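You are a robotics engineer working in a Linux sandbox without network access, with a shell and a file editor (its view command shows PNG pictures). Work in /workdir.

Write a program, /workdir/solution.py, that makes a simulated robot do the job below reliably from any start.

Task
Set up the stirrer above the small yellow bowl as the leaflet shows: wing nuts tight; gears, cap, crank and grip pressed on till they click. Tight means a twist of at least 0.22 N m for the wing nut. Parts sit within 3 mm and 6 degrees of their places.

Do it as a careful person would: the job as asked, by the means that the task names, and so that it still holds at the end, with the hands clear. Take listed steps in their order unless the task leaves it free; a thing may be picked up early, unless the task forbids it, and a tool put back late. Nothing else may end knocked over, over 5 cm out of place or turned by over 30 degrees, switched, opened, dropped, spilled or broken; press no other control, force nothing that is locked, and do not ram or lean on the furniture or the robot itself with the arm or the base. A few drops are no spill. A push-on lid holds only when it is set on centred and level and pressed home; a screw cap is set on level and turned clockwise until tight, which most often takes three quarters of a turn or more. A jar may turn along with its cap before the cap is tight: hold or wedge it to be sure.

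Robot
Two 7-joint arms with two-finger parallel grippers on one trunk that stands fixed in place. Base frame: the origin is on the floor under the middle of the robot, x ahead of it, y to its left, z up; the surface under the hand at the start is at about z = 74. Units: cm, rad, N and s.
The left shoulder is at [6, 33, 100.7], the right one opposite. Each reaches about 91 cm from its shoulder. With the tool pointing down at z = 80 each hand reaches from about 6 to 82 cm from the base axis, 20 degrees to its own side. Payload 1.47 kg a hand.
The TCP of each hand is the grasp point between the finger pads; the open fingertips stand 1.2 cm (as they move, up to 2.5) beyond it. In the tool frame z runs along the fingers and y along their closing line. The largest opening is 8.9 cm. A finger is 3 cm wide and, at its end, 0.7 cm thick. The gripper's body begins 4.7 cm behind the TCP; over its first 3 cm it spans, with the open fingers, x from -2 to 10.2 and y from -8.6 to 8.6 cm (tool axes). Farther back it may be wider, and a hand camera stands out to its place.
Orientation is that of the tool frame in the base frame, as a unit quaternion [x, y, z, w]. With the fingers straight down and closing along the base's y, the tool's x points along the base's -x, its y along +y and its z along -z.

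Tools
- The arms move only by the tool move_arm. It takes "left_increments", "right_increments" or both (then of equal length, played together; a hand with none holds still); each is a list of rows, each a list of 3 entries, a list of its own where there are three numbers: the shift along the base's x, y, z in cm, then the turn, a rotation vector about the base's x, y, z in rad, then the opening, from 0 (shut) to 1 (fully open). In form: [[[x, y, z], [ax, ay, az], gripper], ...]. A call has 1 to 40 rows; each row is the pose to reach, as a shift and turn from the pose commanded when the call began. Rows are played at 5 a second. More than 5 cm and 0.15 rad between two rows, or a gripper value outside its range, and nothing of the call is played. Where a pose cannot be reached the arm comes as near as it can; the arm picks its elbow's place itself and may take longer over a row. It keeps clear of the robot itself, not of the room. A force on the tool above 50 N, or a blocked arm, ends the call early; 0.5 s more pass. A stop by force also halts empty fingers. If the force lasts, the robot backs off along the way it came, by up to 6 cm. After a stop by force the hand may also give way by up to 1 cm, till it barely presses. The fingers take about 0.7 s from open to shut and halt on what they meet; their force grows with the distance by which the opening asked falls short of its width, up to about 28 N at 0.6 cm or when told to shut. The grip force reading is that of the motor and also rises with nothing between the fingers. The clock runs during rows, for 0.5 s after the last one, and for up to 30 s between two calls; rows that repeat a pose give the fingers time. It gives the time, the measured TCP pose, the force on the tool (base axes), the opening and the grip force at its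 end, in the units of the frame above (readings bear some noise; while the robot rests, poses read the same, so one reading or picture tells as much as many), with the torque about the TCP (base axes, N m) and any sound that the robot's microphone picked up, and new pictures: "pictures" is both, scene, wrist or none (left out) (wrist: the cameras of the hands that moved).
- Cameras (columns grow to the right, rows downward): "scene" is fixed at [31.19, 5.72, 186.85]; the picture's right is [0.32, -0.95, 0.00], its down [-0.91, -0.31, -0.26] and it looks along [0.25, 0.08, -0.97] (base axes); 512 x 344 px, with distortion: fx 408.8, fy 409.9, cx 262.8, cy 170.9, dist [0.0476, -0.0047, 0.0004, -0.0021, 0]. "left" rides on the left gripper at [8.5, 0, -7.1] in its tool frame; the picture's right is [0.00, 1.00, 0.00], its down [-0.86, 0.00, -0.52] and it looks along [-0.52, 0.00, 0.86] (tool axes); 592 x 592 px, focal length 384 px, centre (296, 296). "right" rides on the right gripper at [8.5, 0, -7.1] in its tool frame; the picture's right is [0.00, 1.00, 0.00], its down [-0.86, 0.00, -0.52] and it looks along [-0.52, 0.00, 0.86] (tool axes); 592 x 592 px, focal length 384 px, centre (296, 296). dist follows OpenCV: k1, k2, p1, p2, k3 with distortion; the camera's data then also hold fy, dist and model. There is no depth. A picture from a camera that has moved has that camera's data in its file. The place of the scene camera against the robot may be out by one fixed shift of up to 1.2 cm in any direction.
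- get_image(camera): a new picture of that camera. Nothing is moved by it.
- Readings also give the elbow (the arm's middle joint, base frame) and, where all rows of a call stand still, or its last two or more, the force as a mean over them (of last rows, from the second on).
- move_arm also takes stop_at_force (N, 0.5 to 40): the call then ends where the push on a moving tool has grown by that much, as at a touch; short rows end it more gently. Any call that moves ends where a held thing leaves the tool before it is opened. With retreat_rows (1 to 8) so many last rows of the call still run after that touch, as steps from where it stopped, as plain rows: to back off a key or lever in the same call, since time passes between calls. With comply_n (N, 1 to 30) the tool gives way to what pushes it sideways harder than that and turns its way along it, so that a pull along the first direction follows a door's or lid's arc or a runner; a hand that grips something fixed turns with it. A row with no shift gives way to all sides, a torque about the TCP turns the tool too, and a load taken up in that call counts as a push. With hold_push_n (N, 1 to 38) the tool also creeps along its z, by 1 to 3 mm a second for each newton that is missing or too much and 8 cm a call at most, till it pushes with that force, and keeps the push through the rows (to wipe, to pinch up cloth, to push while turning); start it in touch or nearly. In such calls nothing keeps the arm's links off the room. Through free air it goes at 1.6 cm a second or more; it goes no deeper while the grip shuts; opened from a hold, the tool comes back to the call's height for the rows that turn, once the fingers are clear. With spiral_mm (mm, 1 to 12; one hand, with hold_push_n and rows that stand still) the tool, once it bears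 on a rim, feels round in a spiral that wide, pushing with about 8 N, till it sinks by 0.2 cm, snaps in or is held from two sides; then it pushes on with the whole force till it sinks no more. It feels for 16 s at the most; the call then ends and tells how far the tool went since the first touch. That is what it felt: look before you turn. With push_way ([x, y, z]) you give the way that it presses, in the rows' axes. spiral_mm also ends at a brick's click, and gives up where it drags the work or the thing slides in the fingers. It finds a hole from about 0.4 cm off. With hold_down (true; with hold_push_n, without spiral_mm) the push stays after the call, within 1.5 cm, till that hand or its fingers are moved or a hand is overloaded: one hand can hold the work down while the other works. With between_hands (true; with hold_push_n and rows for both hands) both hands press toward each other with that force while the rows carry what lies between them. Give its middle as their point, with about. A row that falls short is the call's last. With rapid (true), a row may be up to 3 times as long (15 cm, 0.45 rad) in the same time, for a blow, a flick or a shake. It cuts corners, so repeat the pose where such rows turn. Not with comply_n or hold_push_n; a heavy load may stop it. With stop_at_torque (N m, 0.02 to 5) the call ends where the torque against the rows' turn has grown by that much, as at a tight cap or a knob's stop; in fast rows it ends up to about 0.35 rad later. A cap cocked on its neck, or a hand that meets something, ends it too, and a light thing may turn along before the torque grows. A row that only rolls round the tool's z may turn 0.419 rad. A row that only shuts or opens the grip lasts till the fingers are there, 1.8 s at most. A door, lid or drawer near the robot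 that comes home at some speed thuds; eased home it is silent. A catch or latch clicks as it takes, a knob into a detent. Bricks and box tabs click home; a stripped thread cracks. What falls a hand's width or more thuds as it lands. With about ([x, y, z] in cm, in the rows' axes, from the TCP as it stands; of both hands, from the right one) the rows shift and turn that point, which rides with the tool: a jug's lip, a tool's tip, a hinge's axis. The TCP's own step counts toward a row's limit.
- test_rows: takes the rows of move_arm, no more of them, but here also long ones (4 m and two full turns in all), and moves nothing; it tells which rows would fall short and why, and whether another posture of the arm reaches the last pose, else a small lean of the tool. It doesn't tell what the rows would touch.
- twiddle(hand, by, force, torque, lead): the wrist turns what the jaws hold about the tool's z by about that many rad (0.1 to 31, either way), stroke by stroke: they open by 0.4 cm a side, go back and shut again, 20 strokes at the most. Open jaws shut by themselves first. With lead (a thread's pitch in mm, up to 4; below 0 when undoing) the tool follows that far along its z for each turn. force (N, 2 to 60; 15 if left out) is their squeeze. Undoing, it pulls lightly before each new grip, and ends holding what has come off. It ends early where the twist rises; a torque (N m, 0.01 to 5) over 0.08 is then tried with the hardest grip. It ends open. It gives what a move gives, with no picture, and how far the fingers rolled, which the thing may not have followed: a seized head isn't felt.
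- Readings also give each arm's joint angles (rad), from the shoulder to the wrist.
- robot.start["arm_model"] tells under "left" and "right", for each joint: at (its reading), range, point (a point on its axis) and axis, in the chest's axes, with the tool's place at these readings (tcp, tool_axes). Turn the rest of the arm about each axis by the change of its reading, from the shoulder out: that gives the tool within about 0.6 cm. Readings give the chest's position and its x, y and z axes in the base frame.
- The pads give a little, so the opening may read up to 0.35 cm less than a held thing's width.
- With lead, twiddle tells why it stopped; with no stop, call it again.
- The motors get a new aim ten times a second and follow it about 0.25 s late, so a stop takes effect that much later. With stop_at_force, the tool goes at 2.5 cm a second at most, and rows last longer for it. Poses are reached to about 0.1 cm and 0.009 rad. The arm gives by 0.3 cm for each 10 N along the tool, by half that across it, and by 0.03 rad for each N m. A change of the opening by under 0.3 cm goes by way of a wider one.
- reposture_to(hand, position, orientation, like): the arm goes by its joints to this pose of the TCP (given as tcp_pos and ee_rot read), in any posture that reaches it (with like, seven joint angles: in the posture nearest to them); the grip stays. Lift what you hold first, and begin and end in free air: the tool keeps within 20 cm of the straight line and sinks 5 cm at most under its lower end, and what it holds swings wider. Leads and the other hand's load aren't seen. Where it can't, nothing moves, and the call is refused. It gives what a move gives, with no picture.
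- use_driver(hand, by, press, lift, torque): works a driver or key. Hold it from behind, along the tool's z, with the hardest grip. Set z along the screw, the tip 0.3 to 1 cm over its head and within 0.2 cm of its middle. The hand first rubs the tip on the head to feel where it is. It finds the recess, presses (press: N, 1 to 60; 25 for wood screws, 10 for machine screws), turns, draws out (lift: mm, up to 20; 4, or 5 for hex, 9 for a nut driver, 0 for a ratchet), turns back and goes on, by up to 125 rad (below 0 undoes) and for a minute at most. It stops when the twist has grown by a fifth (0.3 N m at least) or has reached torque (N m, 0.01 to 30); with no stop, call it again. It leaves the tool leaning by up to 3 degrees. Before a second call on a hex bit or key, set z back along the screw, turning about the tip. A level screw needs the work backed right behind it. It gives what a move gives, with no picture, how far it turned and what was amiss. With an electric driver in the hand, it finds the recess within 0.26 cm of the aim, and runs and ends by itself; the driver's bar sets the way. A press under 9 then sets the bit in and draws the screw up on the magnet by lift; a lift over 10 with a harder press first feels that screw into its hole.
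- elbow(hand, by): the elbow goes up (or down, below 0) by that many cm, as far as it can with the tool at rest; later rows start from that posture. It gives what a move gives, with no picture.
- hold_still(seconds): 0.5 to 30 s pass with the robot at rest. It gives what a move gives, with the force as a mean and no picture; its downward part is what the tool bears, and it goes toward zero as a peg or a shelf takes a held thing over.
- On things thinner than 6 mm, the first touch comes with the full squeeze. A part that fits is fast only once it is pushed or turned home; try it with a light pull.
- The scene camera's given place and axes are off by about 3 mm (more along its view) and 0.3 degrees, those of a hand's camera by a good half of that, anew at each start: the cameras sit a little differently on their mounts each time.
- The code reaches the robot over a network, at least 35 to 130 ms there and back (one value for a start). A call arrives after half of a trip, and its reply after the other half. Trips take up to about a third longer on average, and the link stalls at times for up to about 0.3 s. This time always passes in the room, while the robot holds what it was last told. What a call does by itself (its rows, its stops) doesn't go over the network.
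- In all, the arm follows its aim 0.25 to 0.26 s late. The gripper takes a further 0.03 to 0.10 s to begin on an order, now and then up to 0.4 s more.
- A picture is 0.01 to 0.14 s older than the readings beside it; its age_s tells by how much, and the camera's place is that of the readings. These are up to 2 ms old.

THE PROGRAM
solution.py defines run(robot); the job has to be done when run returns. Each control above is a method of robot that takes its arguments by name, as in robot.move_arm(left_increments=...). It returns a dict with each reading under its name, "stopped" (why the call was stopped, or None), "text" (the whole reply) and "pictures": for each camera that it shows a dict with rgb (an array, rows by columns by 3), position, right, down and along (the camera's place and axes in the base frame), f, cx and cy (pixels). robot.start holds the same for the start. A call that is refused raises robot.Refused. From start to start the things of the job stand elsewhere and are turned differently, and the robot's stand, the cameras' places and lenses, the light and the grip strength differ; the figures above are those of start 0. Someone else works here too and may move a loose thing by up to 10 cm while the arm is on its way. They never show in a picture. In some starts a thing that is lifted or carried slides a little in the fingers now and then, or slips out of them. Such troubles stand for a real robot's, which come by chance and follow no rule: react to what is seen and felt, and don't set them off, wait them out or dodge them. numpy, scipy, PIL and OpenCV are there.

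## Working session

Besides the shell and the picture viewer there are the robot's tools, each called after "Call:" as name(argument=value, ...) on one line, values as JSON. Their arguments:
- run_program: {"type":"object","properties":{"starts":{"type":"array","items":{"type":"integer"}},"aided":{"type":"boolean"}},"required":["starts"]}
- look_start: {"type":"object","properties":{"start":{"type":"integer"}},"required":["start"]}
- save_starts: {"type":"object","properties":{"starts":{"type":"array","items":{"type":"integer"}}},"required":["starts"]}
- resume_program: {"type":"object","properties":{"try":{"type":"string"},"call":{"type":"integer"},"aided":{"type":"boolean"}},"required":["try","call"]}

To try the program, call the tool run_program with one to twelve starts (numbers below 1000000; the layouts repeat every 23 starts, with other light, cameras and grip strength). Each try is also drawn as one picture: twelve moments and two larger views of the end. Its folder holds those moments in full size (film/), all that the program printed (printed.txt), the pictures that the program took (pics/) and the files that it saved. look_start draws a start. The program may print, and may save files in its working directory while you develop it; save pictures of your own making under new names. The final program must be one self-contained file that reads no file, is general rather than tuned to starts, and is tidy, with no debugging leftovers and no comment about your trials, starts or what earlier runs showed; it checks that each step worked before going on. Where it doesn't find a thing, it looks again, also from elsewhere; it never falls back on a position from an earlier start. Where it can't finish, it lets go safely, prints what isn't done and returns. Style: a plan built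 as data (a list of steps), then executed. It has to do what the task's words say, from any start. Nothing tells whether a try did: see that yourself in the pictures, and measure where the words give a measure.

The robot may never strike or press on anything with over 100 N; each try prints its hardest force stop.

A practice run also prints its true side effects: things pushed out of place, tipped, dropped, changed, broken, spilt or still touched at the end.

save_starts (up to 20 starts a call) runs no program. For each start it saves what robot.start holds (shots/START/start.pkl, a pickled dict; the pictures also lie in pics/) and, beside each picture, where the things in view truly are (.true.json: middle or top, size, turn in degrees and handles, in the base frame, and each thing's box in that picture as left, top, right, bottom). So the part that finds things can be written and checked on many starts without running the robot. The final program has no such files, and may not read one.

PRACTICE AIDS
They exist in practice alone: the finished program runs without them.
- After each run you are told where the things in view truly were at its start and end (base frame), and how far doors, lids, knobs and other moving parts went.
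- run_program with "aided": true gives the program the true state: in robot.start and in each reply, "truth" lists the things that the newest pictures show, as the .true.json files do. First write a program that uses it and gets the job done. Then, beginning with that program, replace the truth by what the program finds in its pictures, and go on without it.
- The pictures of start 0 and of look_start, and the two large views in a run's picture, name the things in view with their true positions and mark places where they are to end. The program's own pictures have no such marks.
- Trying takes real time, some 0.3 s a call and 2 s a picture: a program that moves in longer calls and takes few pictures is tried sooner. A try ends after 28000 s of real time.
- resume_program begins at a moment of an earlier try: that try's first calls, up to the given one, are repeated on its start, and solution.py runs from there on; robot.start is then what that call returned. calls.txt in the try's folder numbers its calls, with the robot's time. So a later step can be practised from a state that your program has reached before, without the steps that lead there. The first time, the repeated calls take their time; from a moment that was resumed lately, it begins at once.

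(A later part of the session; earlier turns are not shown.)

```bash
cd /workdir; cat src/50_room.py src/60_grasps.py
```

```text
# ---------------------------------------------------------------- the room

def hand_solids(width):
    return finger_solids(round(width, 1)) + HAND_BODY


class Obstacles:
    """The table and the surfaces of some things."""

    def __init__(self, things):
        self.cloud = np.vstack([np.zeros((0, 3))] + [thing.cloud for thing in things])

    def gap(self, pose, solids, limit=3.0):
        """How far some solids at a pose stay off, up to a limit."""
        points = np.vstack([solid.points for solid in solids])
        local = apply(inverse(pose), self.cloud)
        local = local[((local > points.min(0) - limit) & (local < points.max(0) + limit)).all(1)]
        least = min(limit, apply(pose, points)[:, 2].min() - TABLE)
        for solid in solids:
            near = local[((local - solid.centre) ** 2).sum(1) < (solid.radius + least) ** 2]
            least = solid.distance(near).min(initial=least)
        return least

    def link_gap(self, skeleton):
        """How far the forearm and the wrist stay off."""
        least = skeleton[:, 2].min() - TABLE
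        for a, b in zip(skeleton, skeleton[1:]):
            near = self.cloud[self.cloud[:, 2] > min(a[2], b[2]) - 12] - a
            along = np.clip(near @ (b - a) / ((b - a) @ (b - a)), 0, 1)
            least = np.linalg.norm(near - np.outer(along, b - a), axis=1).min(initial=least)
        return least - 6.0


class Leg:
    """A stretch of an arm's way, and how far the arm, its hand and its load stay off along it."""

    def __init__(self, arm, postures, obstacles):
        poses, points, _ = arm.chain.forward(postures)
        gaps = [min(obstacles.gap(pose, hand_solids(arm.width)), obstacles.link_gap(skeleton), room)
                for pose, skeleton, room in zip(poses, arm.chain.skeletons(postures), arm.chain.elbow_room(points))]
        if arm.held:
            solids = arm.held.shape.solids + arm.held.shape.wires
            gaps = np.minimum(gaps, [obstacles.gap(pose @ inverse(arm.grasp), solids) for pose in poses])
        self.postures, self.end = postures, poses[-1]
        self.gap, self.loss = min(gaps), min(gaps[0], 2.5) - min(gaps)


NARROW = 1.8            # the gap below which the hand feels its way
TABLE_GRID = corners(np.arange(14, 116, 0.5), np.arange(-90, 120, 0.5), (TABLE,)).reshape(204, 420, 3)


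def raised(pose, height):
    return shift(z=height) @ pose


class Room:
    """The two arms, what is known of the things on the table, and the ways between them."""

    def __init__(self, robot):
        self.robot = robot
        self.left, self.right = self.arms = [Arm(robot, name) for name in ("left", "right")]
        self.things, self.base, self.leaflet = [], None, None
        self.wood_votes, self.borders = np.zeros(TABLE_GRID.shape[:2]), None
        self.feet = [Thing(POST, shift(*arm.chain.points[0][:2], TABLE)) for arm in self.arms]
        self.active, self.phantoms = self.right, []

    def obstacles(self, *without):
        held = [arm.held for arm in self.arms]
        return Obstacles(thing for thing in self.things + self.feet if thing not in without and thing not in held)

    def clearance(self, arm, goal, width, *without):
        """How far the empty hand, at some width, stays off on the straight way to a pose."""
        obstacles, step = self.obstacles(*without), difference(goal, arm.pose)
        return min(obstacles.gap(moved(arm.pose, share * step), hand_solids(width)) for share in np.linspace(0, 1, 5))

    def rise(self, arm, height, *without):
        """Takes the empty hand up and opens it; where there is little room, it feels its way up as it is."""
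        goal = raised(arm.pose, height)
        if self.clearance(arm, goal, FULL_WIDTH, *without) > 0.8:
            arm.glide(goal, opening=FULL_WIDTH)
        elif height:
            arm.glide(goal, stop_at_force=6)

    def climb(self, arm, pose, joints, level, obstacles):
        """The Leg from a pose straight up to a level, slanted toward the shoulder or backward if need be."""
        height, legs = level - pose[2, 3], []
        inward, backward = unit((arm.chain.points[0] - pose[:3, 3]) * (1, 1, 0)), -pose[:3, 2] * (1, 1, 0)
        slants = [*np.outer((0, 0.4, 0.8, 1.2), inward), 0.7 * backward, 2 * backward] if height >= 1 else []
        for slant in slants:
            poses = [frame(rise * (Z + slant)) @ pose for rise in np.linspace(0, height, int(height / 1.5) + 2)]
            postures, within = arm.chain.solve(poses, near=joints)
            if within[-1]:
                legs.append(Leg(arm, postures, obstacles))
                if legs[-1].loss < 0.5:
                    break
        return min(legs, key=lambda leg: leg.loss) if legs else Leg(arm, joints[None], obstacles)

    def way_to(self, arm, goal, joints):
        """The Legs up from here, across, and up from a goal, at the lowest level that leaves room."""
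        obstacles, ways = self.obstacles(), []
        for level in min(arm.pose[2, 3], goal[2, 3]) + np.arange(0, 40, 4):
            up = self.climb(arm, arm.pose, arm.joints, level, obstacles)
            down = self.climb(arm, goal, joints, level, obstacles)
            first, last = up.postures[-1], down.postures[-1]
            across = Leg(arm, np.linspace(first, last, int(np.abs(last - first) @ ((20,) * 6 + (6,))) + 2), obstacles)
            ways.append((max(up.loss - 0.5, down.loss - 0.5, 2.8 - across.gap), up, across, down))
            if ways[-1][0] <= 0:
                break
        return min(ways, key=lambda way: way[0])[1:]

    def travel(self, arm, goal, joints, slim=3.0):
        """Takes the hand to a pose, over whatever stands in the way; if empty, it closes to a slim width where need be."""
        self.use(arm)
        up, across, down = self.way_to(arm, goal, joints)
        self.trace(f"way {up.gap:.1f} {across.gap:.1f} {down.gap:.1f}" * bool(min(up.gap, across.gap, down.gap) < NARROW))
        if not arm.held and down.gap < NARROW and arm.width > slim + 0.5 and self.clearance(arm, arm.pose, slim) > 0.5:
            arm.set_width(slim)
            up, across, down = self.way_to(arm, goal, joints)
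        if up.gap < -0.2 and up.loss > 0.7 or across.gap < 1 or down.gap < 0:
            raise Trouble("there is no clear way")
        self.traverse(arm, up, up.end)
        if arm.held:
            arm.sweep(across.postures)
        if not (arm.held and arm.is_at(down.end)):
            arm.swing(down.end, down.postures[-1])
        self.traverse(arm, down, goal)
        if not arm.is_at(goal):
            raise Trouble(f"the {arm.name} arm falls short")
        if not arm.held and arm.width < FULL_WIDTH - 0.5:
            self.rise(arm, 0)

    @staticmethod
    def traverse(arm, leg, goal):
        """Goes straight along a Leg to a pose at one of its ends; feels its way if it is narrow, or after a bump."""
        if len(leg.postures) > 1:
            arm.glide(goal, **({"stop_at_force": 7} if leg.gap < NARROW or arm.bumped else {}))
            arm.check_way()

    def use(self, arm):
        """Makes room for an arm by parking the other."""
        previous, self.active = self.active, arm
        if previous is not arm:
            self.active = previous
            self.park(previous)
            self.active = arm

    def park(self, arm):
        pose = frame(PARKED * (1, arm.chain.side, 1)) @ pointing(np.pi + 0.8 * arm.chain.side)
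        self.travel(arm, pose, arm.chain.solve(pose)[0][0])

    def look(self, arm, target, distance, yaw=None, pitch=-0.4, floor=TABLE):
        """A picture of a point from about that far, if the arm can take one."""
        options = list(itertools.product(np.arange(12) * np.pi / 6, (-0.5, -0.3, -0.1, 0.1), (0, 4, 8)))
        poses = [frame(target) @ pointing(y, p) @ frame(-MOUNT[:3, 3] - MOUNT[:3, 2] * (distance + more))
                 for y, p, more in options]
        postures, within = arm.chain.solve(poses)
        costs = [(0.3 * abs(joints[6] - arm.joints[6]) if yaw is None else abs(wrap(y - yaw)))
                 + 3 * abs(p - pitch) + 0.05 * more for (y, p, more), joints in zip(options, postures)]
        obstacles = self.obstacles()
        for k in np.argsort(costs):
            if within[k] and poses[k][2, 3] >= floor and Leg(arm, postures[[k]], obstacles).gap > 2.9:
                self.travel(arm, poses[k], postures[k])
                return arm.picture()
        return None

    def nearest_arm(self, point):
        return min(self.arms, key=lambda arm: np.linalg.norm(arm.chain.points[0] - point))

    def learn_tints(self, views):
        """Takes each camera's colour cast from the bare wood on both sides of the base."""
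        wood = self.base.pose[:3, 3] + corners(np.arange(-14, 8), np.r_[-42:-17, 18:43], (0,))
        for arm in {view.arm for view in views}:
            arm.tint = np.median(np.vstack([view.sample(view.tones, view.project(wood)[None])[0, view.shows(wood, self.things), :2]
                                            for view in views if view.arm is arm]), 0)

    def chart_table(self, views):
        """Adds what some views show of the table's wood, and outlines the table anew."""
        for view in views:
            votes = np.pad((2.0 * view.colours["wood"] - view.unblocked)[2:-2, 2:-2], 2)
            self.wood_votes += view.sample(votes, view.project(TABLE_GRID))
        wood = cv2.morphologyEx((self.wood_votes > 0).astype(np.uint8), cv2.MORPH_OPEN, np.ones((5, 5), np.uint8))
        _, labels = cv2.connectedComponents(wood, connectivity=4)
        near = np.bincount(labels[np.linalg.norm(TABLE_GRID - self.base.pose[:3, 3], axis=-1) < 28])
        table = np.isin(labels, np.flatnonzero(near > 0.2 * near[1:].max())) & (labels > 0)
        self.borders = ConvexHull(TABLE_GRID[table][:, :2]).equations

    def spots(self):
        """Where a loose part may lie: on the table, but not behind the leaflet's face, or on a flat thing."""
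        spots = TABLE_GRID.reshape(-1, 3)
        ahead, aside, _ = apply(inverse(self.leaflet.pose), spots).T
        spots = [spots[(inset(spots, self.borders) > 0.3) & ((ahead < 0) | (np.abs(aside) > 21))]]
        for thing in self.things:
            if thing.shape.floor:
                length, width, height = thing.shape.floor
                spots.append(apply(thing.pose, corners(np.arange(-length, length, 0.5), np.arange(-width, width, 0.5), (height,))))
        spots = np.vstack(spots)
        for phantom in self.phantoms:
            spots = spots[np.linalg.norm((spots - phantom)[:, :2], axis=1) > 2.5]
        return spots

    def find_base(self):
        """Looks for the stirrer's base from high up, at one part of the table after another; returns the view of it."""
        for x, y in (55, 20), (55, -15), (55, 50), (70, 20):
            view = self.look(self.left if y > 0 else self.right, (x, y, TABLE), 48, 0.5, -0.3, TABLE + 30)
            self.base = view and find_large(BASE, [view], (x, y), (25, 25))
            self.trace(f"base {edge_match([self.base], [view]):.2f}")
            if view and edge_match([self.base], [view]) > 0.25:
                return view
        raise Trouble("the base is not in sight")

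    def survey(self):
        """Looks over the table, and finds the things on it and the cameras' errors."""
        for arm in self.arms:
            arm.glide(raised(arm.pose, TABLE + 36 - arm.pose[2, 3]), rest=0)
        self.things = []
        views, self.things = [self.find_base()], [self.base]
        middle = self.base.pose[:3, 3]
        for x, y, yaw, pitch in SURVEY:
            arm = self.left if y > 0 else self.right
            views.append(self.look(arm, middle + (x, y, 0), 40, yaw, pitch, TABLE + 30))
        views = [view for view in views if view]
        fit([], views, (), (16, 12, 8, 5, 3, 2), arms=self.arms)
        fit([self.base], views, (), (8, 5, 4, 3, 2, 2))
        if self.base.pose[1, 0] < 0:
            self.base.pose = self.base.pose @ turn(Z * np.pi)
        for shape, offset, span, yaws in LARGE:
            self.things.append(find_large(shape, views, middle[:2] + offset, span, self.things, yaws))
        self.leaflet = self.things[1]
        self.learn_tints(views)
        self.chart_table(views)
        wanted = [shape for shape in LOOSE for _ in range(shape.count)]
        self.things += find_small(wanted, views, self.things, self.spots())
        fit(self.things, views, self.things, (4, 3, 2, 2), arms=self.arms)
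        self.trace("survey", views)
        return True

    def two_looks(self, spot):
        """Pictures of a spot from two sides."""
        for arm in self.active, self.nearest_arm(spot):
            first = np.linalg.norm(arm.chain.points[0] - spot) < 80 and self.look(arm, spot, 32, floor=TABLE + 20)
            if first:
                second = self.look(arm, spot, 32, yaw_of(arm.pose @ DOWN) + 1.6, floor=TABLE + 20)
                return [first, second] if second else [first]
        return []

    def find_near(self, shape, spot):
        """Looks for a thing round a spot; returns it, or None."""
        views = self.two_looks(np.r_[spot[:2], TABLE])
        self.trace("search", views)
        if not views:
            return None
        self.chart_table(views)
        if shape.colour:
            return next(iter(find_small([shape], views, self.things, self.spots())), None)
        thing = find_large(shape, views, spot[:2], (16, 16), self.things)
        thing.merit = match(thing, views, self.things)
        return thing if thing.merit > 0.3 else None

    def search(self, shape, spots):
        """Looks for a missing thing round one spot after another, till it is sure of it."""
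        best = None
        for spot in spots:
            thing = self.find_near(shape, spot)
            if thing and (not best or thing.merit > best.merit):
                best = thing
            if best and best.merit > SURE:
                break
        self.things += [best] if best else []
        return best

    def search_table(self, shape):
        side = -1 if shape in (BOWL, WHITE, RED) else 1
        self.search(shape, [self.base.pose[:3, 3] + (x, side * y, 0) for x, y in SEARCH])


SEARCH = ((-10, -25), (15, -25), (15, -50), (-10, -50), (-16, 0), (14, 4), (15, 30), (-10, 30), (5, 52))
SURVEY = ((-12, 2, QUARTER, -0.3), (12, 10, np.pi, -0.5), (14, 38, np.pi, -0.5), (-10, 36, -QUARTER, -0.3),
          (-14, -44, -QUARTER, -0.3), (12, -44, np.pi, -0.5), (12, -18, np.pi, -0.5), (-14, -18, QUARTER, -0.3))
LARGE = ((LEAFLET, (18, 0), (14, 14), np.arange(-0.2, 0.21, 0.02)), (BOWL, (-8, 30), (25, 30), None),
         (BRIDGE, (0, 0), (35, 25), None), (RACK, (5, 30), (16, 16), None), (STRIP, (0, -32), (16, 16), None))


# ---------------------------------------------------------------- choosing grasps

TILTS = [0.0] + [side * tilt for tilt in (0.2, 0.4, 0.6, 0.8, 1.0, 1.25, 1.5, 1.8, 2.05, 2.3, 2.7) for side in (1, -1)] + [np.pi]
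STYLES = [(tilt, 0.0) for tilt in TILTS]        # the tilts of the fingers, each with how far they stay back
ODD_STYLES = ([(tilt, 0.0) for tilt in np.arange(-2.7, 2.71, 0.06)],
              *([(tilt, back) for tilt in TILTS] for back in (0.4, 0.8, 1.2)))
HOVER = 9.0


def spins(period):
    return [turn(Z * angle) for angle in np.arange(0, 2 * np.pi - 0.01, period or np.pi / 12)]


def steepness(pose):
    """The angle between the fingers and the plumb line."""
    return math.acos(np.clip(-pose[2, 2], -1, 1))


def levelled(thing):
    """The pose of a thing; if it is round and lies, rolled so that its y is level."""
    axis = thing.pose[:3, 2]
    if thing.shape.period or abs(axis[2]) > 0.99:
        return thing.pose
    across = unit(np.cross(Z, axis))
    return frame(thing.pose[:3, 3], np.array([np.cross(across, axis), across, axis]).T)


def grasp_on(hold, tilt):
    """The tool's pose, in a thing's frame, at which the pads' lowest corner meets the hold's low end."""
    rise = 1.5 * (abs(math.cos(tilt)) + abs(math.sin(tilt)))
    return hold.pose @ shift(z=rise) @ pointing(0, tilt) @ shift(z=1.5 - tip_reach(hold.width))


def off_table(pose, width):
    """A tool pose, lifted in the plane of the pads as far as the fingertips need."""
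    fingers = finger_solids(round(width, 1)) + finger_solids(round(min(width + 1.4, FULL_WIDTH), 1))
    lowest = min(apply(pose, solid.points)[:, 2].min() for solid in fingers)
    upward = Z - pose[2, 1] * pose[:3, 1]
    return frame(upward / upward[2] * max(TABLE + 0.2 - lowest, 0)) @ pose


def bite(hold, grasp):
    """How long a piece of the hold lies between the pads."""
    line = apply(inverse(grasp) @ hold.pose, np.outer(np.linspace(0, hold.length, 40), Z))
    depth = tip_reach(hold.width) - line[:, 2]
    return hold.length * np.mean((np.abs(line[:, 0]) < 1.5) & (depth > -0.01) & (depth < 4))


@dataclass
class Reach:
    """One way for a hand to come to a thing or to a place."""

    cost: float
    pose: np.ndarray
    hover: np.ndarray
    joints: np.ndarray
    opening: float
    spin: np.ndarray        # the move that shows no change in the thing and that this way takes for granted


def awkwardness(arm, pose):
    """The cost of a tool pose: for leaning, for reaching across, and for being like one that failed."""
    across = max(-pose[1, 3] * arm.chain.side - 15, 0)
    failures = sum(alike(pose, failed, 4) for failed in arm.shunned)
    return steepness(pose) ** 2 + 3 * pose[2, 1] ** 2 + 0.002 * across ** 2 + 0.7 * failures


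def openings_for(width):
    """The openings with which the fingers may pass a thing's width, the best first."""
    return [min(width + spare, FULL_WIDTH) for spare in (2.0, 1.4, 0.8)]


def best_reach(arm, options, openings, around, everything):
    """The best Reach among options of (spin, poses from the innermost to the hover), or None."""
    body = np.vstack([solid.points for solid in HAND_BODY])
    options = [(spin, poses) for spin, poses in options if np.linalg.norm(poses[0][:3, 3] - arm.chain.points[0]) < 92
               and apply(poses[0], body)[:, 2].min() > TABLE]
    if not options:
        return None
    inner, within = arm.chain.solve([poses[0] for _, poses in options])
    options, inner = list(itertools.compress(options, within)), inner[within]
    if not options:
        return None
    outer, within = arm.chain.solve([poses[-1] for _, poses in options], near=inner)
    within &= np.maximum(np.abs(inner[:, 6]), np.abs(outer[:, 6])) < 2.75
    costs = ([awkwardness(arm, poses[0]) for _, poses in options] + 0.04 * np.abs(outer - arm.joints).max(1)
             + 0.03 * np.abs(outer[:, 6]) + 0.1 * inner[:, 4] ** 2
             + np.maximum(1 - np.minimum(inner[:, 3], outer[:, 3]), 0))
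    best = None
    for k in sorted(np.flatnonzero(within), key=lambda k: costs[k]):
        if best and best.cost <= costs[k]:
            break
        spin, poses = options[k]
        if min(map(everything.link_gap, arm.chain.skeletons(np.array([inner[k], outer[k]])))) < 1:
            continue
        path = poses + [raised(poses[-1], height) for height in (2.5, 5, 8) if steepness(poses[-1]) > 0.3]
        for opening in openings:
            if everything.gap(poses[0], hand_solids(opening), 0.1) < 0.08:
                continue
            gap = min(around.gap(raised(pose, 0.8), hand_solids(opening), 1.0) for pose in path)
            cost = costs[k] + 1.5 * (1 - gap) ** 2 + 0.15 * (openings[0] - opening) ** 2
            if gap > 0.15 and (not best or cost < best.cost):
                best = Reach(cost, poses[0], poses[-1], outer[k], opening, spin)
            if gap > 0.9:
                break
    return best


@dataclass
class Place:
    """Where a thing is to go, and how it gets there from above."""

    pose: np.ndarray
    period: float           # the turns about its z that are as good; 0 for any
    depth: float = 0.0      # how far it sinks after its first possible touch
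    drop: float = 0.0       # how far above its seat it may be let go
    tilt: float = 3.0       # the greatest angle of the fingers to its z
    steady: bool = True     # whether it stays as it is let go


@dataclass
class Pick:
    """One way for an arm to take a thing."""

    arm: Arm
    hold: Hold
    grasp: np.ndarray       # the tool's pose in the thing's frame
    reach: Reach

    @property
    def cost(self):
        return self.reach.cost + self.hold.cost


def pick_at(arm, thing, hold, tilt, short, around):
    """The best Pick by one arm at one hold and tilt, with the fingers so far short of their full depth; or None."""
    pose, moves, options = levelled(thing), spins(thing.shape.period), []
    if thing.shape.flip is not None:
        moves += [thing.shape.flip @ spin for spin in moves]
    for spin in moves:
        tool = pose @ spin @ grasp_on(hold, tilt) @ shift(z=-short)
        if steepness(tool) < 1.15 and abs(tool[2, 1]) < 0.56 + 0.25 * abs(hold.pose[2, 1]):
            tool = off_table(tool, hold.width)
            if bite(hold, inverse(pose @ spin) @ tool) > min(0.6 * hold.length, 1.2):
                options.append((spin, [tool @ shift(z=-back) for back in (0, 2, 5, HOVER)]))
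    everything = Obstacles([thing])
    if options and everything.gap(options[0][1][0], finger_solids(round(hold.width + 0.5, 1)), 0.1) < -0.1:
        return None
    everything.cloud = np.vstack([everything.cloud, around.cloud])
    reach = best_reach(arm, options, openings_for(hold.width), around, everything)
    return reach and Pick(arm, hold, inverse(pose @ reach.spin) @ reach.pose, reach)


def picks(arms, thing, around, most_tilt=np.pi, most_cost=np.inf, styles=STYLES):
    """The ways to take a thing, the straightest first."""
    for (tilt, short), hold, arm in itertools.product(styles, thing.shape.holds, arms):
        pick = abs(tilt) <= most_tilt and hold.cost < most_cost and pick_at(arm, thing, hold, tilt, short, around)
        if pick:
            yield pick


def reach_place(arm, place, width, grasp, around):
    heights = np.linspace(place.drop, place.depth + 4.5, 4)
    tools = [(spin, place.pose @ spin @ grasp) for spin in spins(place.period)]
    options = [(spin, [raised(tool, height) for height in heights]) for spin, tool in tools if steepness(tool) < 1.65]
    return best_reach(arm, options, openings_for(width), around, around)


def best_pick(candidates, place, around, good=0.0):
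    """The Pick that brings a thing to a place at the least cost, or at a good one, with that cost."""
    least, best = np.inf, None
    for pick in candidates:
        lean = steepness(place.pose @ pick.grasp) ** 2 if place.pose[2, 2] > 0.99 else 0.0
        if least < lean + 0.3 or least < good:
            break
        put = pick.cost + lean < least and reach_place(pick.arm, place, pick.hold.width, pick.grasp, around)
        if put and pick.cost + put.cost < least:
            least, best = pick.cost + put.cost, pick
    return least, best


def slides(thing, around, borders):
    """Level shifts that bring a thing more into the open without its meeting anything, the best first."""
    solids, cloud, found = thing.shape.solids + thing.shape.wires, thing.cloud, []
    trees = [cKDTree(around.cloud[around.cloud[:, 2] > level + 0.4] * (1, 1, 0.3)) for level in (cloud[:, 2].min(), TABLE)]
    for yaw in np.arange(16) * np.pi / 8:
        steps = np.outer(np.arange(15), turn(Z * yaw)[:3, 0])
        gaps = np.array([around.gap(frame(step + 0.4 * Z) @ thing.pose, solids, 0.1) for step in steps])
        free = np.cumprod(gaps > gaps[0] - 0.1) * [inset(cloud + step, borders).min() > 4 for step in steps]
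        rooms = [sum(min(tree.query((cloud + step) * (1, 1, 0.3))[0].min(), 5) for tree in trees) for step in steps]
        found += [(0.1 * k - rooms[k], steps[k]) for k in (3, 5, 7, 10, 14) if free[k] and rooms[k] > min(rooms[0] + 0.8, 9)]
    return [step for _, step in sorted(found, key=lambda slide: slide[0])]


def reach_behind(arm, thing, step, around):
    """The best Reach from which the fingertips push a thing along a level step, or None."""
    way, cloud, options = unit(step), thing.cloud, []
    fingertips = np.vstack([solid.points for solid in finger_solids(0.0)[:2]])
    for quarters, pitch in itertools.product(range(4), (0, 0.4, -0.4, 0.8, -0.8, 1.1, -1.1)):
        tool = pointing(math.atan2(way[1], way[0]) + quarters * QUARTER, pitch)
        tool = frame(cloud.mean(0) - apply(tool, fingertips).mean(0)) @ tool
        points = apply(tool, fingertips)
        tool = frame(way * ((cloud @ way).min() - (points @ way).max() - 0.6)
                     + Z * (cloud[:, 2].min() - points[:, 2].min() + 0.3)) @ tool
        path = [frame(share * step - 0.5 * Z) @ tool for share in (0.25, 0.5, 0.75, 1)]
        options.append((np.eye(4), [tool, *path, tool @ shift(z=-4), tool @ shift(z=-HOVER)]))
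    everything = Obstacles([thing])
    everything.cloud = np.vstack([everything.cloud, around.cloud])
    return best_reach(arm, options, (0.0,), around, everything)
```

```bash
cd /workdir; sed -n 1,380p src/70_work.py
```

```text
# ---------------------------------------------------------------- the work

@dataclass(eq=False)
class Step:
    """One part of the leaflet and its place on a part mounted before."""

    name: str
    shape: Shape
    carrier: str
    seat: np.ndarray        # its pose in the carrier's frame
    depth: float            # how far it slides down to get there
    finish: str = "set"     # "set", "screw" or "press"
    stop: float = 0.0       # how far above its seat the sliding ends
    enough: float = 0.0     # from how far above its seat it falls home by itself
    review: Shape = None    # the earlier parts that it may turn, and that are looked at again after it


LEVEL = np.array([1, 1, 0, 0, 0, 1])    # the parts of a move that leave a thing on its level
DOWNWARD = [0, 0, -1]
PECKS = np.array([(0, 0, 0)] + [(radius * math.cos(angle), radius * math.sin(angle), 0)
                                for radius, count in ((1, 6), (1.9, 11)) for angle in np.arange(count) * 10 * np.pi / count])
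GIVE = 0.015            # cm for each N across the tool
RIM_SHIFT = 0.1         # how far a bowl that hangs by its rim moves away from the hand as it is set down
ASKEW = 0.07            # the turn from which a part is mounted anew
THREAD_LENGTH, THREAD_START, THREAD_PITCH, NUT_TORQUE = 1.47, 0.75, 0.125, 0.33


def nearest_spin(pose, like):
    """A pose turned about its own z to be as like another as it can."""
    left = pose[:3, :3].T @ like[:3, :3]
    return pose @ turn(Z * math.atan2(left[1, 0] - left[0, 1], left[0, 0] + left[1, 1]))


def refit(thing, view, others, prior, reaches=(8, 6, 4, 3, 2, 2)):
    """The thing as a view shows it."""
    trial = Thing(thing.shape, thing.pose)
    fit([trial], [view], [other for other in others if other is not thing], reaches, [prior])
    if not thing.shape.period:
        trial.pose = nearest_spin(trial.pose, thing.pose)
    return trial


def in_hand_ways(tool):
    """Shifts along a tool's x and z, and turns about its x and y."""
    return np.kron(np.eye(2), tool[:3, :3].T)[[0, 2, 3, 4]]


def locate(thing, view, others, prior, moves):
    """Fits a thing from where it is thought to be and from the likeliest of some moves; returns its match and it."""
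    others = [other for other in others if other is not thing]
    scores, pixels = edge_scores(thing, view, others, moves)
    starts = [thing.pose]
    if pixels.shape[1] > 30:
        for _ in range(3):
            best = scores.argmax()
            starts.append(moves[best] @ thing.pose)
            scores[np.linalg.norm(pixels - pixels[best], axis=2).mean(1) < 5] = -np.inf
    fits = [refit(Thing(thing.shape, start), view, others, prior, (6, 4, 3, 2, 2)) for start in starts]
    merits = [edge_match([seen], [view], others) for seen in fits]
    best = int(np.argmax(np.add(merits, 0.06 * np.eye(len(fits))[0])))
    return merits[best], fits[best]


def apart(one, other, view):
    """How many pixels lie, on average, between two fits of a thing."""
    points = outline(other, view)[0]
    gaps = view.project(apply(one.pose @ inverse(other.pose), points)) - view.project(points)
    return np.linalg.norm(gaps, axis=1).sum() / max(len(points), 1)


def squared(part, hold, tool):
    """The pose of a part once the pads have centred its hold between them and turned it into their plane."""
    across, line = tool[:3, 1], part.pose @ hold.pose
    middle = apply(line, Z * hold.length / 2)
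    spin = np.cross(across, line[:3, 2]) * (across @ line[:3, 2]) * (part.shape is not BOWL)
    return frame(middle - across * (across @ (middle - tool[:3, 3]))) @ turn(spin) @ frame(-middle) @ part.pose


def tipped(shape):
    """Ways to let go of a thing from which it may fall into its first rest, the least tipped first."""
    pitch, roll = shape.rests[0]
    ways = ((1, 0), (-1, 0), (0, 1), (0, -1)) if shape.period else ((1, 0),)
    return [(pitch + angle * a, roll + angle * b) for angle in (0.5, 0.9, 1.2) for a, b in ways]


class Worker(Room):
    """Takes parts and mounts them."""

    def __init__(self, robot, plan):
        super().__init__(robot)
        self.plan, self.mounted, self.cleared = plan, {}, []

    def loose(self, shape=None):
        return [thing for thing in self.things if thing.shape.holds and not thing.carrier and shape in (None, thing.shape)]

    def place_for(self, step):
        period = 0.0 if step.finish == "screw" else step.shape.period
        tilt = {"set": 1.6, "press": 0.8, "screw": 0.0}[step.finish]
        drop = 0.0 if step.finish == "press" else step.stop
        return Place(self.planned(step.carrier).pose @ step.seat, period, step.depth, drop, tilt)

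    def step_named(self, name):
        return next(step for step in self.plan if step.name == name)

    def planned(self, name):
        """A part as it is mounted, or as it will be."""
        if name in self.mounted:
            return self.mounted[name]
        step = self.step_named(name)
        return Thing(step.shape, self.planned(step.carrier).pose @ step.seat)

    def next_step(self, shape=None):
        return next((step for step in self.plan if shape in (None, step.shape) and step.name not in self.mounted), None)

    def site(self, step):
        """What stays on the table, and the stirrer as it will stand before a step."""
        fixtures = [thing for thing in self.things if not thing.shape.holds] + self.feet
        return fixtures + [self.planned(earlier.name) for earlier in self.plan[:self.plan.index(step)]]

    def resting_places(self, arm, thing, rest):
        """Free places on the table where an arm could put a thing down, the handiest first."""
        others = [other for other in self.things if other is not thing] + self.site(self.plan[-1])
        shape, tree = thing.shape, cKDTree(Obstacles(others).cloud[:, :2])
        spots = corners(np.arange(32, 72, 3), np.arange(-60, 76, 3), (TABLE,))
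        reaches = np.array([np.linalg.norm((spots - each.chain.points[0])[:, :2], axis=1) for each in self.arms])
        clear = tree.query(spots[:, :2])[0]
        far = reaches.max(0) if arm is self.right else np.abs(reaches[0] - 46) + 50
        upright, tried = not shape.period and rest == (0, 0), []
        for k in np.argsort(np.maximum(far, 58) - 2 * np.minimum(clear, 10)):
            if clear[k] < 4 or any(np.linalg.norm(spots[k] - spot) < 7 for spot in tried):
                continue
            for yaw in [0] if upright else np.arange(0, shape.period or 2 * np.pi, np.pi / 4):
                pose = resting(shape, rest, yaw, spots[k, :2])
                points = apply(pose, shape.cloud)
                if tree.query(points[:, :2])[0].min() > 2.5 and inset(points, self.borders).min() > 6:
                    tried.append(spots[k])
                    yield Place(pose, shape.period)

    def route(self, part, step, around, ahead, good=0.0):
        """The cost and the Pick of the best way from where a part lies straight to its place."""
        place = self.place_for(step)
        return best_pick(picks(self.arms, part, around, place.tilt, MAKESHIFT), place, ahead, good)

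    def moves(self, part, candidates, around, rest, count, drop=None):
        """Picks and resting places by which a part comes to lie in one way, or is dropped from it."""
        for arm in dict.fromkeys(pick.arm for pick in candidates):
            own = [pick for pick in candidates if pick.arm is arm]
            for stop in itertools.islice(self.resting_places(arm, part, rest), count):
                if drop is None:
                    pick = best_pick(own[:24], stop, around, 2.5)[1]
                else:
                    stop.drop, stop.steady = drop, False
                    pick = best_pick(sorted(own, key=lambda pick: steepness(stop.pose @ pick.grasp))[:6], stop, around, 9)[1]
                if pick:
                    yield pick, stop

    def plan_move(self, part):
        """A Pick and a resting place, if possible one from which the part can be mounted; or None."""
        around, step, shape = self.obstacles(part), self.next_step(part.shape), part.shape
        candidates = []
        for styles in STYLES, *ODD_STYLES:
            candidates = candidates or sorted(picks(self.arms, part, around, styles=styles), key=lambda pick: pick.cost)
        ahead, mountable, others = Obstacles(self.site(step)), [], []
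        present = min(shape.rests, key=lambda rest: np.linalg.norm((resting(shape, rest, 0) - levelled(part))[2, :3]))
        for rest in dict.fromkeys([shape.rests[0], present]):
            for pick, stop in self.moves(part, candidates, around, rest, 24):
                there = Thing(shape, stop.pose)
                ready = self.route(there, step, around, ahead, 3.0)[0] < 3.0
                if ready and not self.is_crowded(there):
                    return pick, stop
                (mountable if ready else others).append((pick, stop))
        tips = itertools.product(tipped(shape), (0.0, 1.5, 3.0)) if part.pose[2, 2] < 0.5 and not shape.wires else ()
        dropped = (move for rest, drop in tips for move in self.moves(part, candidates, around, rest, 16, drop))
        farther = (move for rest in shape.rests for move in self.moves(part, candidates, around, rest, 100))
        return next(itertools.chain(mountable, dropped, others, farther), None)

    def lying_on(self, part):
        """The loose things that lie on a part."""
        tree = cKDTree(part.cloud)
        for other in self.loose():
            gaps, nearest = tree.query(other.cloud)
            rise = (other.cloud - part.cloud[nearest])[gaps < 0.7, 2]
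            if other is not part and len(rise) and rise.mean() > 0.15:
                yield other

    def in_the_way(self, part):
        """A loose thing that keeps a part from being taken well, or None."""
        def is_free(*without):
            return any(picks(self.arms, part, self.obstacles(part, *without), most_cost=LAST_RESORT))

        tree = cKDTree(part.cloud)
        near = [] if is_free() else sorted(self.loose(), key=lambda other: tree.query(other.cloud)[0].min())[1:4]
        return next((other for other in near if other.shape is not BOWL and is_free(other)), None)

    def move_aside(self, part, patience=2):
        """Puts a part in a handier place, or first what keeps it from being taken; whether there is a way to."""
        if patience and any(self.move_aside(other, patience - 1) for other in self.lying_on(part)):
            return True
        move = self.plan_move(part)
        other = patience and (not move or move[0].hold.cost >= LAST_RESORT) and self.in_the_way(part)
        if other and self.move_aside(other, patience - 1):
            return True
        if move:
            self.trace("route", part, pick=move[0], direct=False)
            self.take(move[0], part)
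            self.put_down(move[0].arm, move[1])
        return bool(move) or self.push_out(part)

    def push_out(self, part):
        """Pushes a part that cannot be gripped into the open with the fingertips; whether there is a way to."""
        around = self.obstacles(part)
        ways = ((arm, reach_behind(arm, part, step, around), step)
                for step in slides(part, around, self.borders) for arm in self.arms if part.shape.colour)
        arm, reach, step = next((way for way in ways if way[1]), (None, None, None))
        if reach:
            self.trace(f"push {part.shape.name} {arm.name} {step.round(1)} steep {steepness(reach.pose):.1f}")
            arm.shunned.append(reach.pose)
            self.travel(arm, reach.hover, reach.joints, 0)
            arm.set_width(0)
            arm.glide(reach.pose, pace=0.5, stop_at_force=4)
            if not arm.stopped:
                arm.glide(frame(step) @ reach.pose, pace=0.5, stop_at_force=4)
                part.pose = frame((arm.pose - reach.pose)[:3, 3]) @ part.pose
            arm.glide(arm.pose @ shift(z=-HOVER), pace=1.5)
            self.rise(arm, 3)
            self.forget(part)
        return bool(reach)

    def others(self, thing):
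        return [other for other in self.things if other is not thing]

    def forget(self, part):
        """Gives up what was known of a part, and looks for it round where it was."""
        self.things.remove(part)
        if part.doubts > 2 and part.merit < 0.55:
            self.phantoms.append(part.heart)
        found = self.search(part.shape, [part.heart])
        if found and np.linalg.norm(found.heart - part.heart) < 0.6:
            found.doubts = part.doubts + 1

    def take(self, pick, part):
        arm, hold, reach = pick.arm, pick.hold, pick.reach
        part.pose = levelled(part) @ reach.spin
        arm.shunned.append(reach.pose)
        self.travel(arm, reach.hover, reach.joints, reach.opening)
        view, others, span = arm.picture(), self.others(part), np.linspace(-1, 1, 13)
        moves = moves_about(part.heart, np.eye(6)[[0, 1, 5]], span, span,
                            0.5 * span if part.shape is NUT else 0.2 * span[::3])
        seen = locate(part, view, others, FLAT, moves)[1]
        self.trace("hover", seen, view, part.pose)
        if match(seen, [view], others) < SURE - 0.1 * part.doubts:
            self.forget(part)
            raise Trouble(f"the {part.shape.name} is not where it was")
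        part.pose = seen.pose
        goal = off_table(part.pose @ pick.grasp, hold.width)
        if self.clearance(arm, goal @ shift(z=-4), arm.width, part) > NARROW:
            arm.aim(goal @ shift(z=-4), opening=reach.opening)
        else:
            arm.set_width(reach.opening)
            arm.aim(goal @ shift(z=-4), stop_at_force=5)
        if not arm.stopped:
            arm.glide(goal, pace=0.5, stop_at_force=5)
        if not arm.stopped:
            arm.set_width(0)
        self.trace("closed", part)
        if arm.stopped or arm.width < 0.2 or abs(arm.width + 0.1 - hold.width) > 0.5 or not self.anchor(arm, part, hold):
            arm.set_width(reach.opening)
            arm.glide(reach.hover, pace=1.5)
            self.forget(part)
            raise Trouble(f"the fingers missed the {part.shape.name}")
        if part.shape is NUT:
            self.unscrew(arm)
        self.lift(arm)
        arm.shunned.pop()

    def anchor(self, arm, part, hold):
        """Measures how the fingers have closed on a part that still lies; whether it is there."""
        part.pose = squared(part, hold, arm.pose)
        view, others, span = arm.picture(), self.others(part), np.linspace(-1, 1, 11)
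        pads, axes = apply(part.pose @ hold.pose, Z * hold.length / 2), part.pose[:3, :3]
        if part.shape is BOWL:
            shifts, turns = (0.15, 0.15, 0.1), (0.03, 0.03, 0.05)
            moves = moves_about(pads, in_hand_ways(arm.pose)[1:], 0.5 * span, 0.1 * span, 0.1 * span)
        else:
            shifts, turns = (0.1, 0.1, 0.01), (0.001, 0.001, 0.05)
            moves = moves_about(pads, [*np.eye(6)[:2], (0, 0, 0, *axes[:, 2])], 0.3 * span, 0.3 * span,
                                0.15 * span * bool(part.shape.period))
        lever = pads - part.pose[:3, 3]
        prior = stiffness((*shifts, 9, 9, 9), lever=lever) + stiffness((9, 9, 9, *turns), axes, lever)
        merit, seen = locate(part, view, others, prior, moves)
        self.trace("anchor", seen, view, part.pose)
        if merit > 0.3:
            part.pose = seen.pose
        if merit > 0.3 - 0.1 * part.doubts or part.shape.colour and colour_match(part, view) > 0.4:
            arm.held, arm.grasp = part, inverse(part.pose) @ arm.pose
        return arm.held is part

    def lift(self, arm):
        """Draws the held part clear of what is round it: straight up, or else back along the fingers."""
        obstacles, ways = self.obstacles(), []
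        for way in Z, unit(0.3 * Z - arm.pose[:3, 2]):
            gaps = [obstacles.gap(frame(way * length) @ arm.held.pose, arm.held.shape.solids + arm.held.shape.wires)
                    for length in range(20)]
            poses = [frame(way * length) @ arm.pose for length in range(20)]
            length = next((k for k in range(4, 20) if gaps[k] > 2.8), 7)
            tightest = min(obstacles.gap(pose, hand_solids(arm.width), 0.8) for pose in poses[2:length])
            ways.append((2 * min(min(gaps[1:length]) - gaps[0], 0) + tightest + 0.15 * (way is Z), poses[length]))
        arm.glide(max(ways, key=lambda way: way[0])[1], pace=1.5, rest=0)
        arm.check_way()

    def follow_slide(self, arm, view):
        """Takes account of how the held part has moved in the fingers; whether that is clear."""
        part, rim = arm.held, arm.held.shape is BOWL
        pads, span = apply(arm.pose, Z * (tip_reach(arm.width) - 1)), np.linspace(-1, 1, 9)
        ways, axes, lever = in_hand_ways(arm.pose), arm.pose[:3, :3], pads - part.pose[:3, 3]
        prior = stiffness((0.3, 0.1, 0.3, 0.1, 0.1, 0.03) if rim else (0.1, 0.02, 0.3, 0.003, 0.1, 0.01), axes, lever)
        moves = moves_about(pads, [np.r_[-Z, 0, 0, 0], *ways[1:]], np.arange(-0.5, 0.9, 0.1),
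                            (-0.3, 0, 0.3) if rim else (0,), 0.1 * span if rim else (0,), np.arange(-0.4, 0.41, 0.025))
        merit, seen = locate(part, view, (), prior, moves)
        steady = refit(part, view, (), stiffness((0.04, 0.02, 0.04, 0.001, 0.001, 0.003), axes, lever), (3, 2, 2))
        doubtful = merit < edge_match([steady], [view]) + 0.1 or apart(seen, steady, view) < 2
        if merit < 0.3 or doubtful and not rim:
            seen = steady
        clear = len(outline(seen, view)[0]) < 50 or edge_match([seen], [view]) > 0.22
        if not clear:
            moves = moves_about(pads, ways[[0, 1, 3]], np.arange(-1.2, 1.3, 0.15), np.arange(-0.6, 2, 0.15), 0.1 * span[::2])
            swings = np.arange(-1.4, 1.5, 0.2)
            fits = [locate(Thing(part.shape, swing @ part.pose), view, (), prior, moves)[1]
                    for swing in moves_about(pads, ways[3:], swings)]
            merits = [match(thing, [view]) for thing in fits] - 0.1 * np.abs(swings)
            if merits.max() > SURE:
                seen, clear = fits[merits.argmax()], True
        self.trace("held", seen, view, part.pose)
        part.pose, arm.grasp = seen.pose, inverse(seen.pose) @ arm.pose
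        return clear

    def follow_stirrer(self, view):
        """Takes account of how the stirrer has been shifted; whether the view leaves no doubt that it is there."""
        if "crank" in self.mounted:
            self.follow_turn(self.mounted["crank"], view)
        parts = list(self.mounted.values())
        whole, others = joined(parts), [thing for thing in self.things if thing not in parts]
        if len(outline(whole, view, others)[0]) < 120:
            return True
        span = np.linspace(-1, 1, 15)
        moves = moves_about(whole.pose[:3, 3], np.eye(6)[[0, 1, 5]], 1.4 * span, 1.4 * span, 0.1 * span)
        merit, seen = locate(whole, view, others, stiffness((0.15, 0.15, 0.002, 0.0002, 0.0002, 0.01)), moves)
        self.trace(f"stirrer {merit:.2f} {len(outline(whole, view, others)[0])} {difference(seen.pose, self.base.pose)[[0, 1, 2, 5]].round(2)}")
        if merit > 0.25:
            self.move_along(self.base, seen.pose)
        return merit > 0.2

    def follow_turn(self, part, view):
        """Takes account of how far a mounted part has been turned on its pin."""
        turned = [Thing(part.shape, part.pose @ turn(Z * angle)) for angle in np.arange(0, 2 * np.pi, 0.05)]
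        others, prior = self.others(part), stiffness((0.1, 0.1, 0.02, 0.005, 0.005, 0.2))
        starts = part, max(turned, key=lambda thing: colour_match(thing, view))
        seen = max((refit(start, view, others, prior) for start in starts), key=lambda seen: match(seen, [view], others))
        self.trace("turned", seen, view, part.pose)
        if match(seen, [view], others) > max(SURE - 0.1, match(part, [view], others)):
            self.move_along(part, moved(part.pose, difference(seen.pose, part.pose) * LEVEL))

    def refit_carrier(self, thing, view):
        """Fits a thing that takes other parts."""
        if thing.shape.tips:
            spreads = (0.07, 0.07, 0.002, 0.0002, 0.0002, 0.005) if thing is self.base else (
                0.1, 0.1, 0.005, 0.001, 0.001, 0.05)
            seen = refit(Thing(thing.shape.tips, thing.pose), view, self.others(thing), stiffness(spreads), (6, 4, 3, 2, 2))
        else:
            seen = refit(thing, view, self.things, stiffness((0.05, 0.05, 0.01, 0.001, 0.001, 0.004)), (4, 3, 2, 2))
        self.trace("carrier", seen, view, thing.pose)
        self.move_along(thing, seen.pose)

    def move_along(self, thing, pose):
        """Gives a thing a new pose, and moves what it carries with it."""
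        change = pose @ inverse(thing.pose)
        for other in self.things:
            carrier = other
            while carrier and carrier is not thing:
                carrier = carrier.carrier
```

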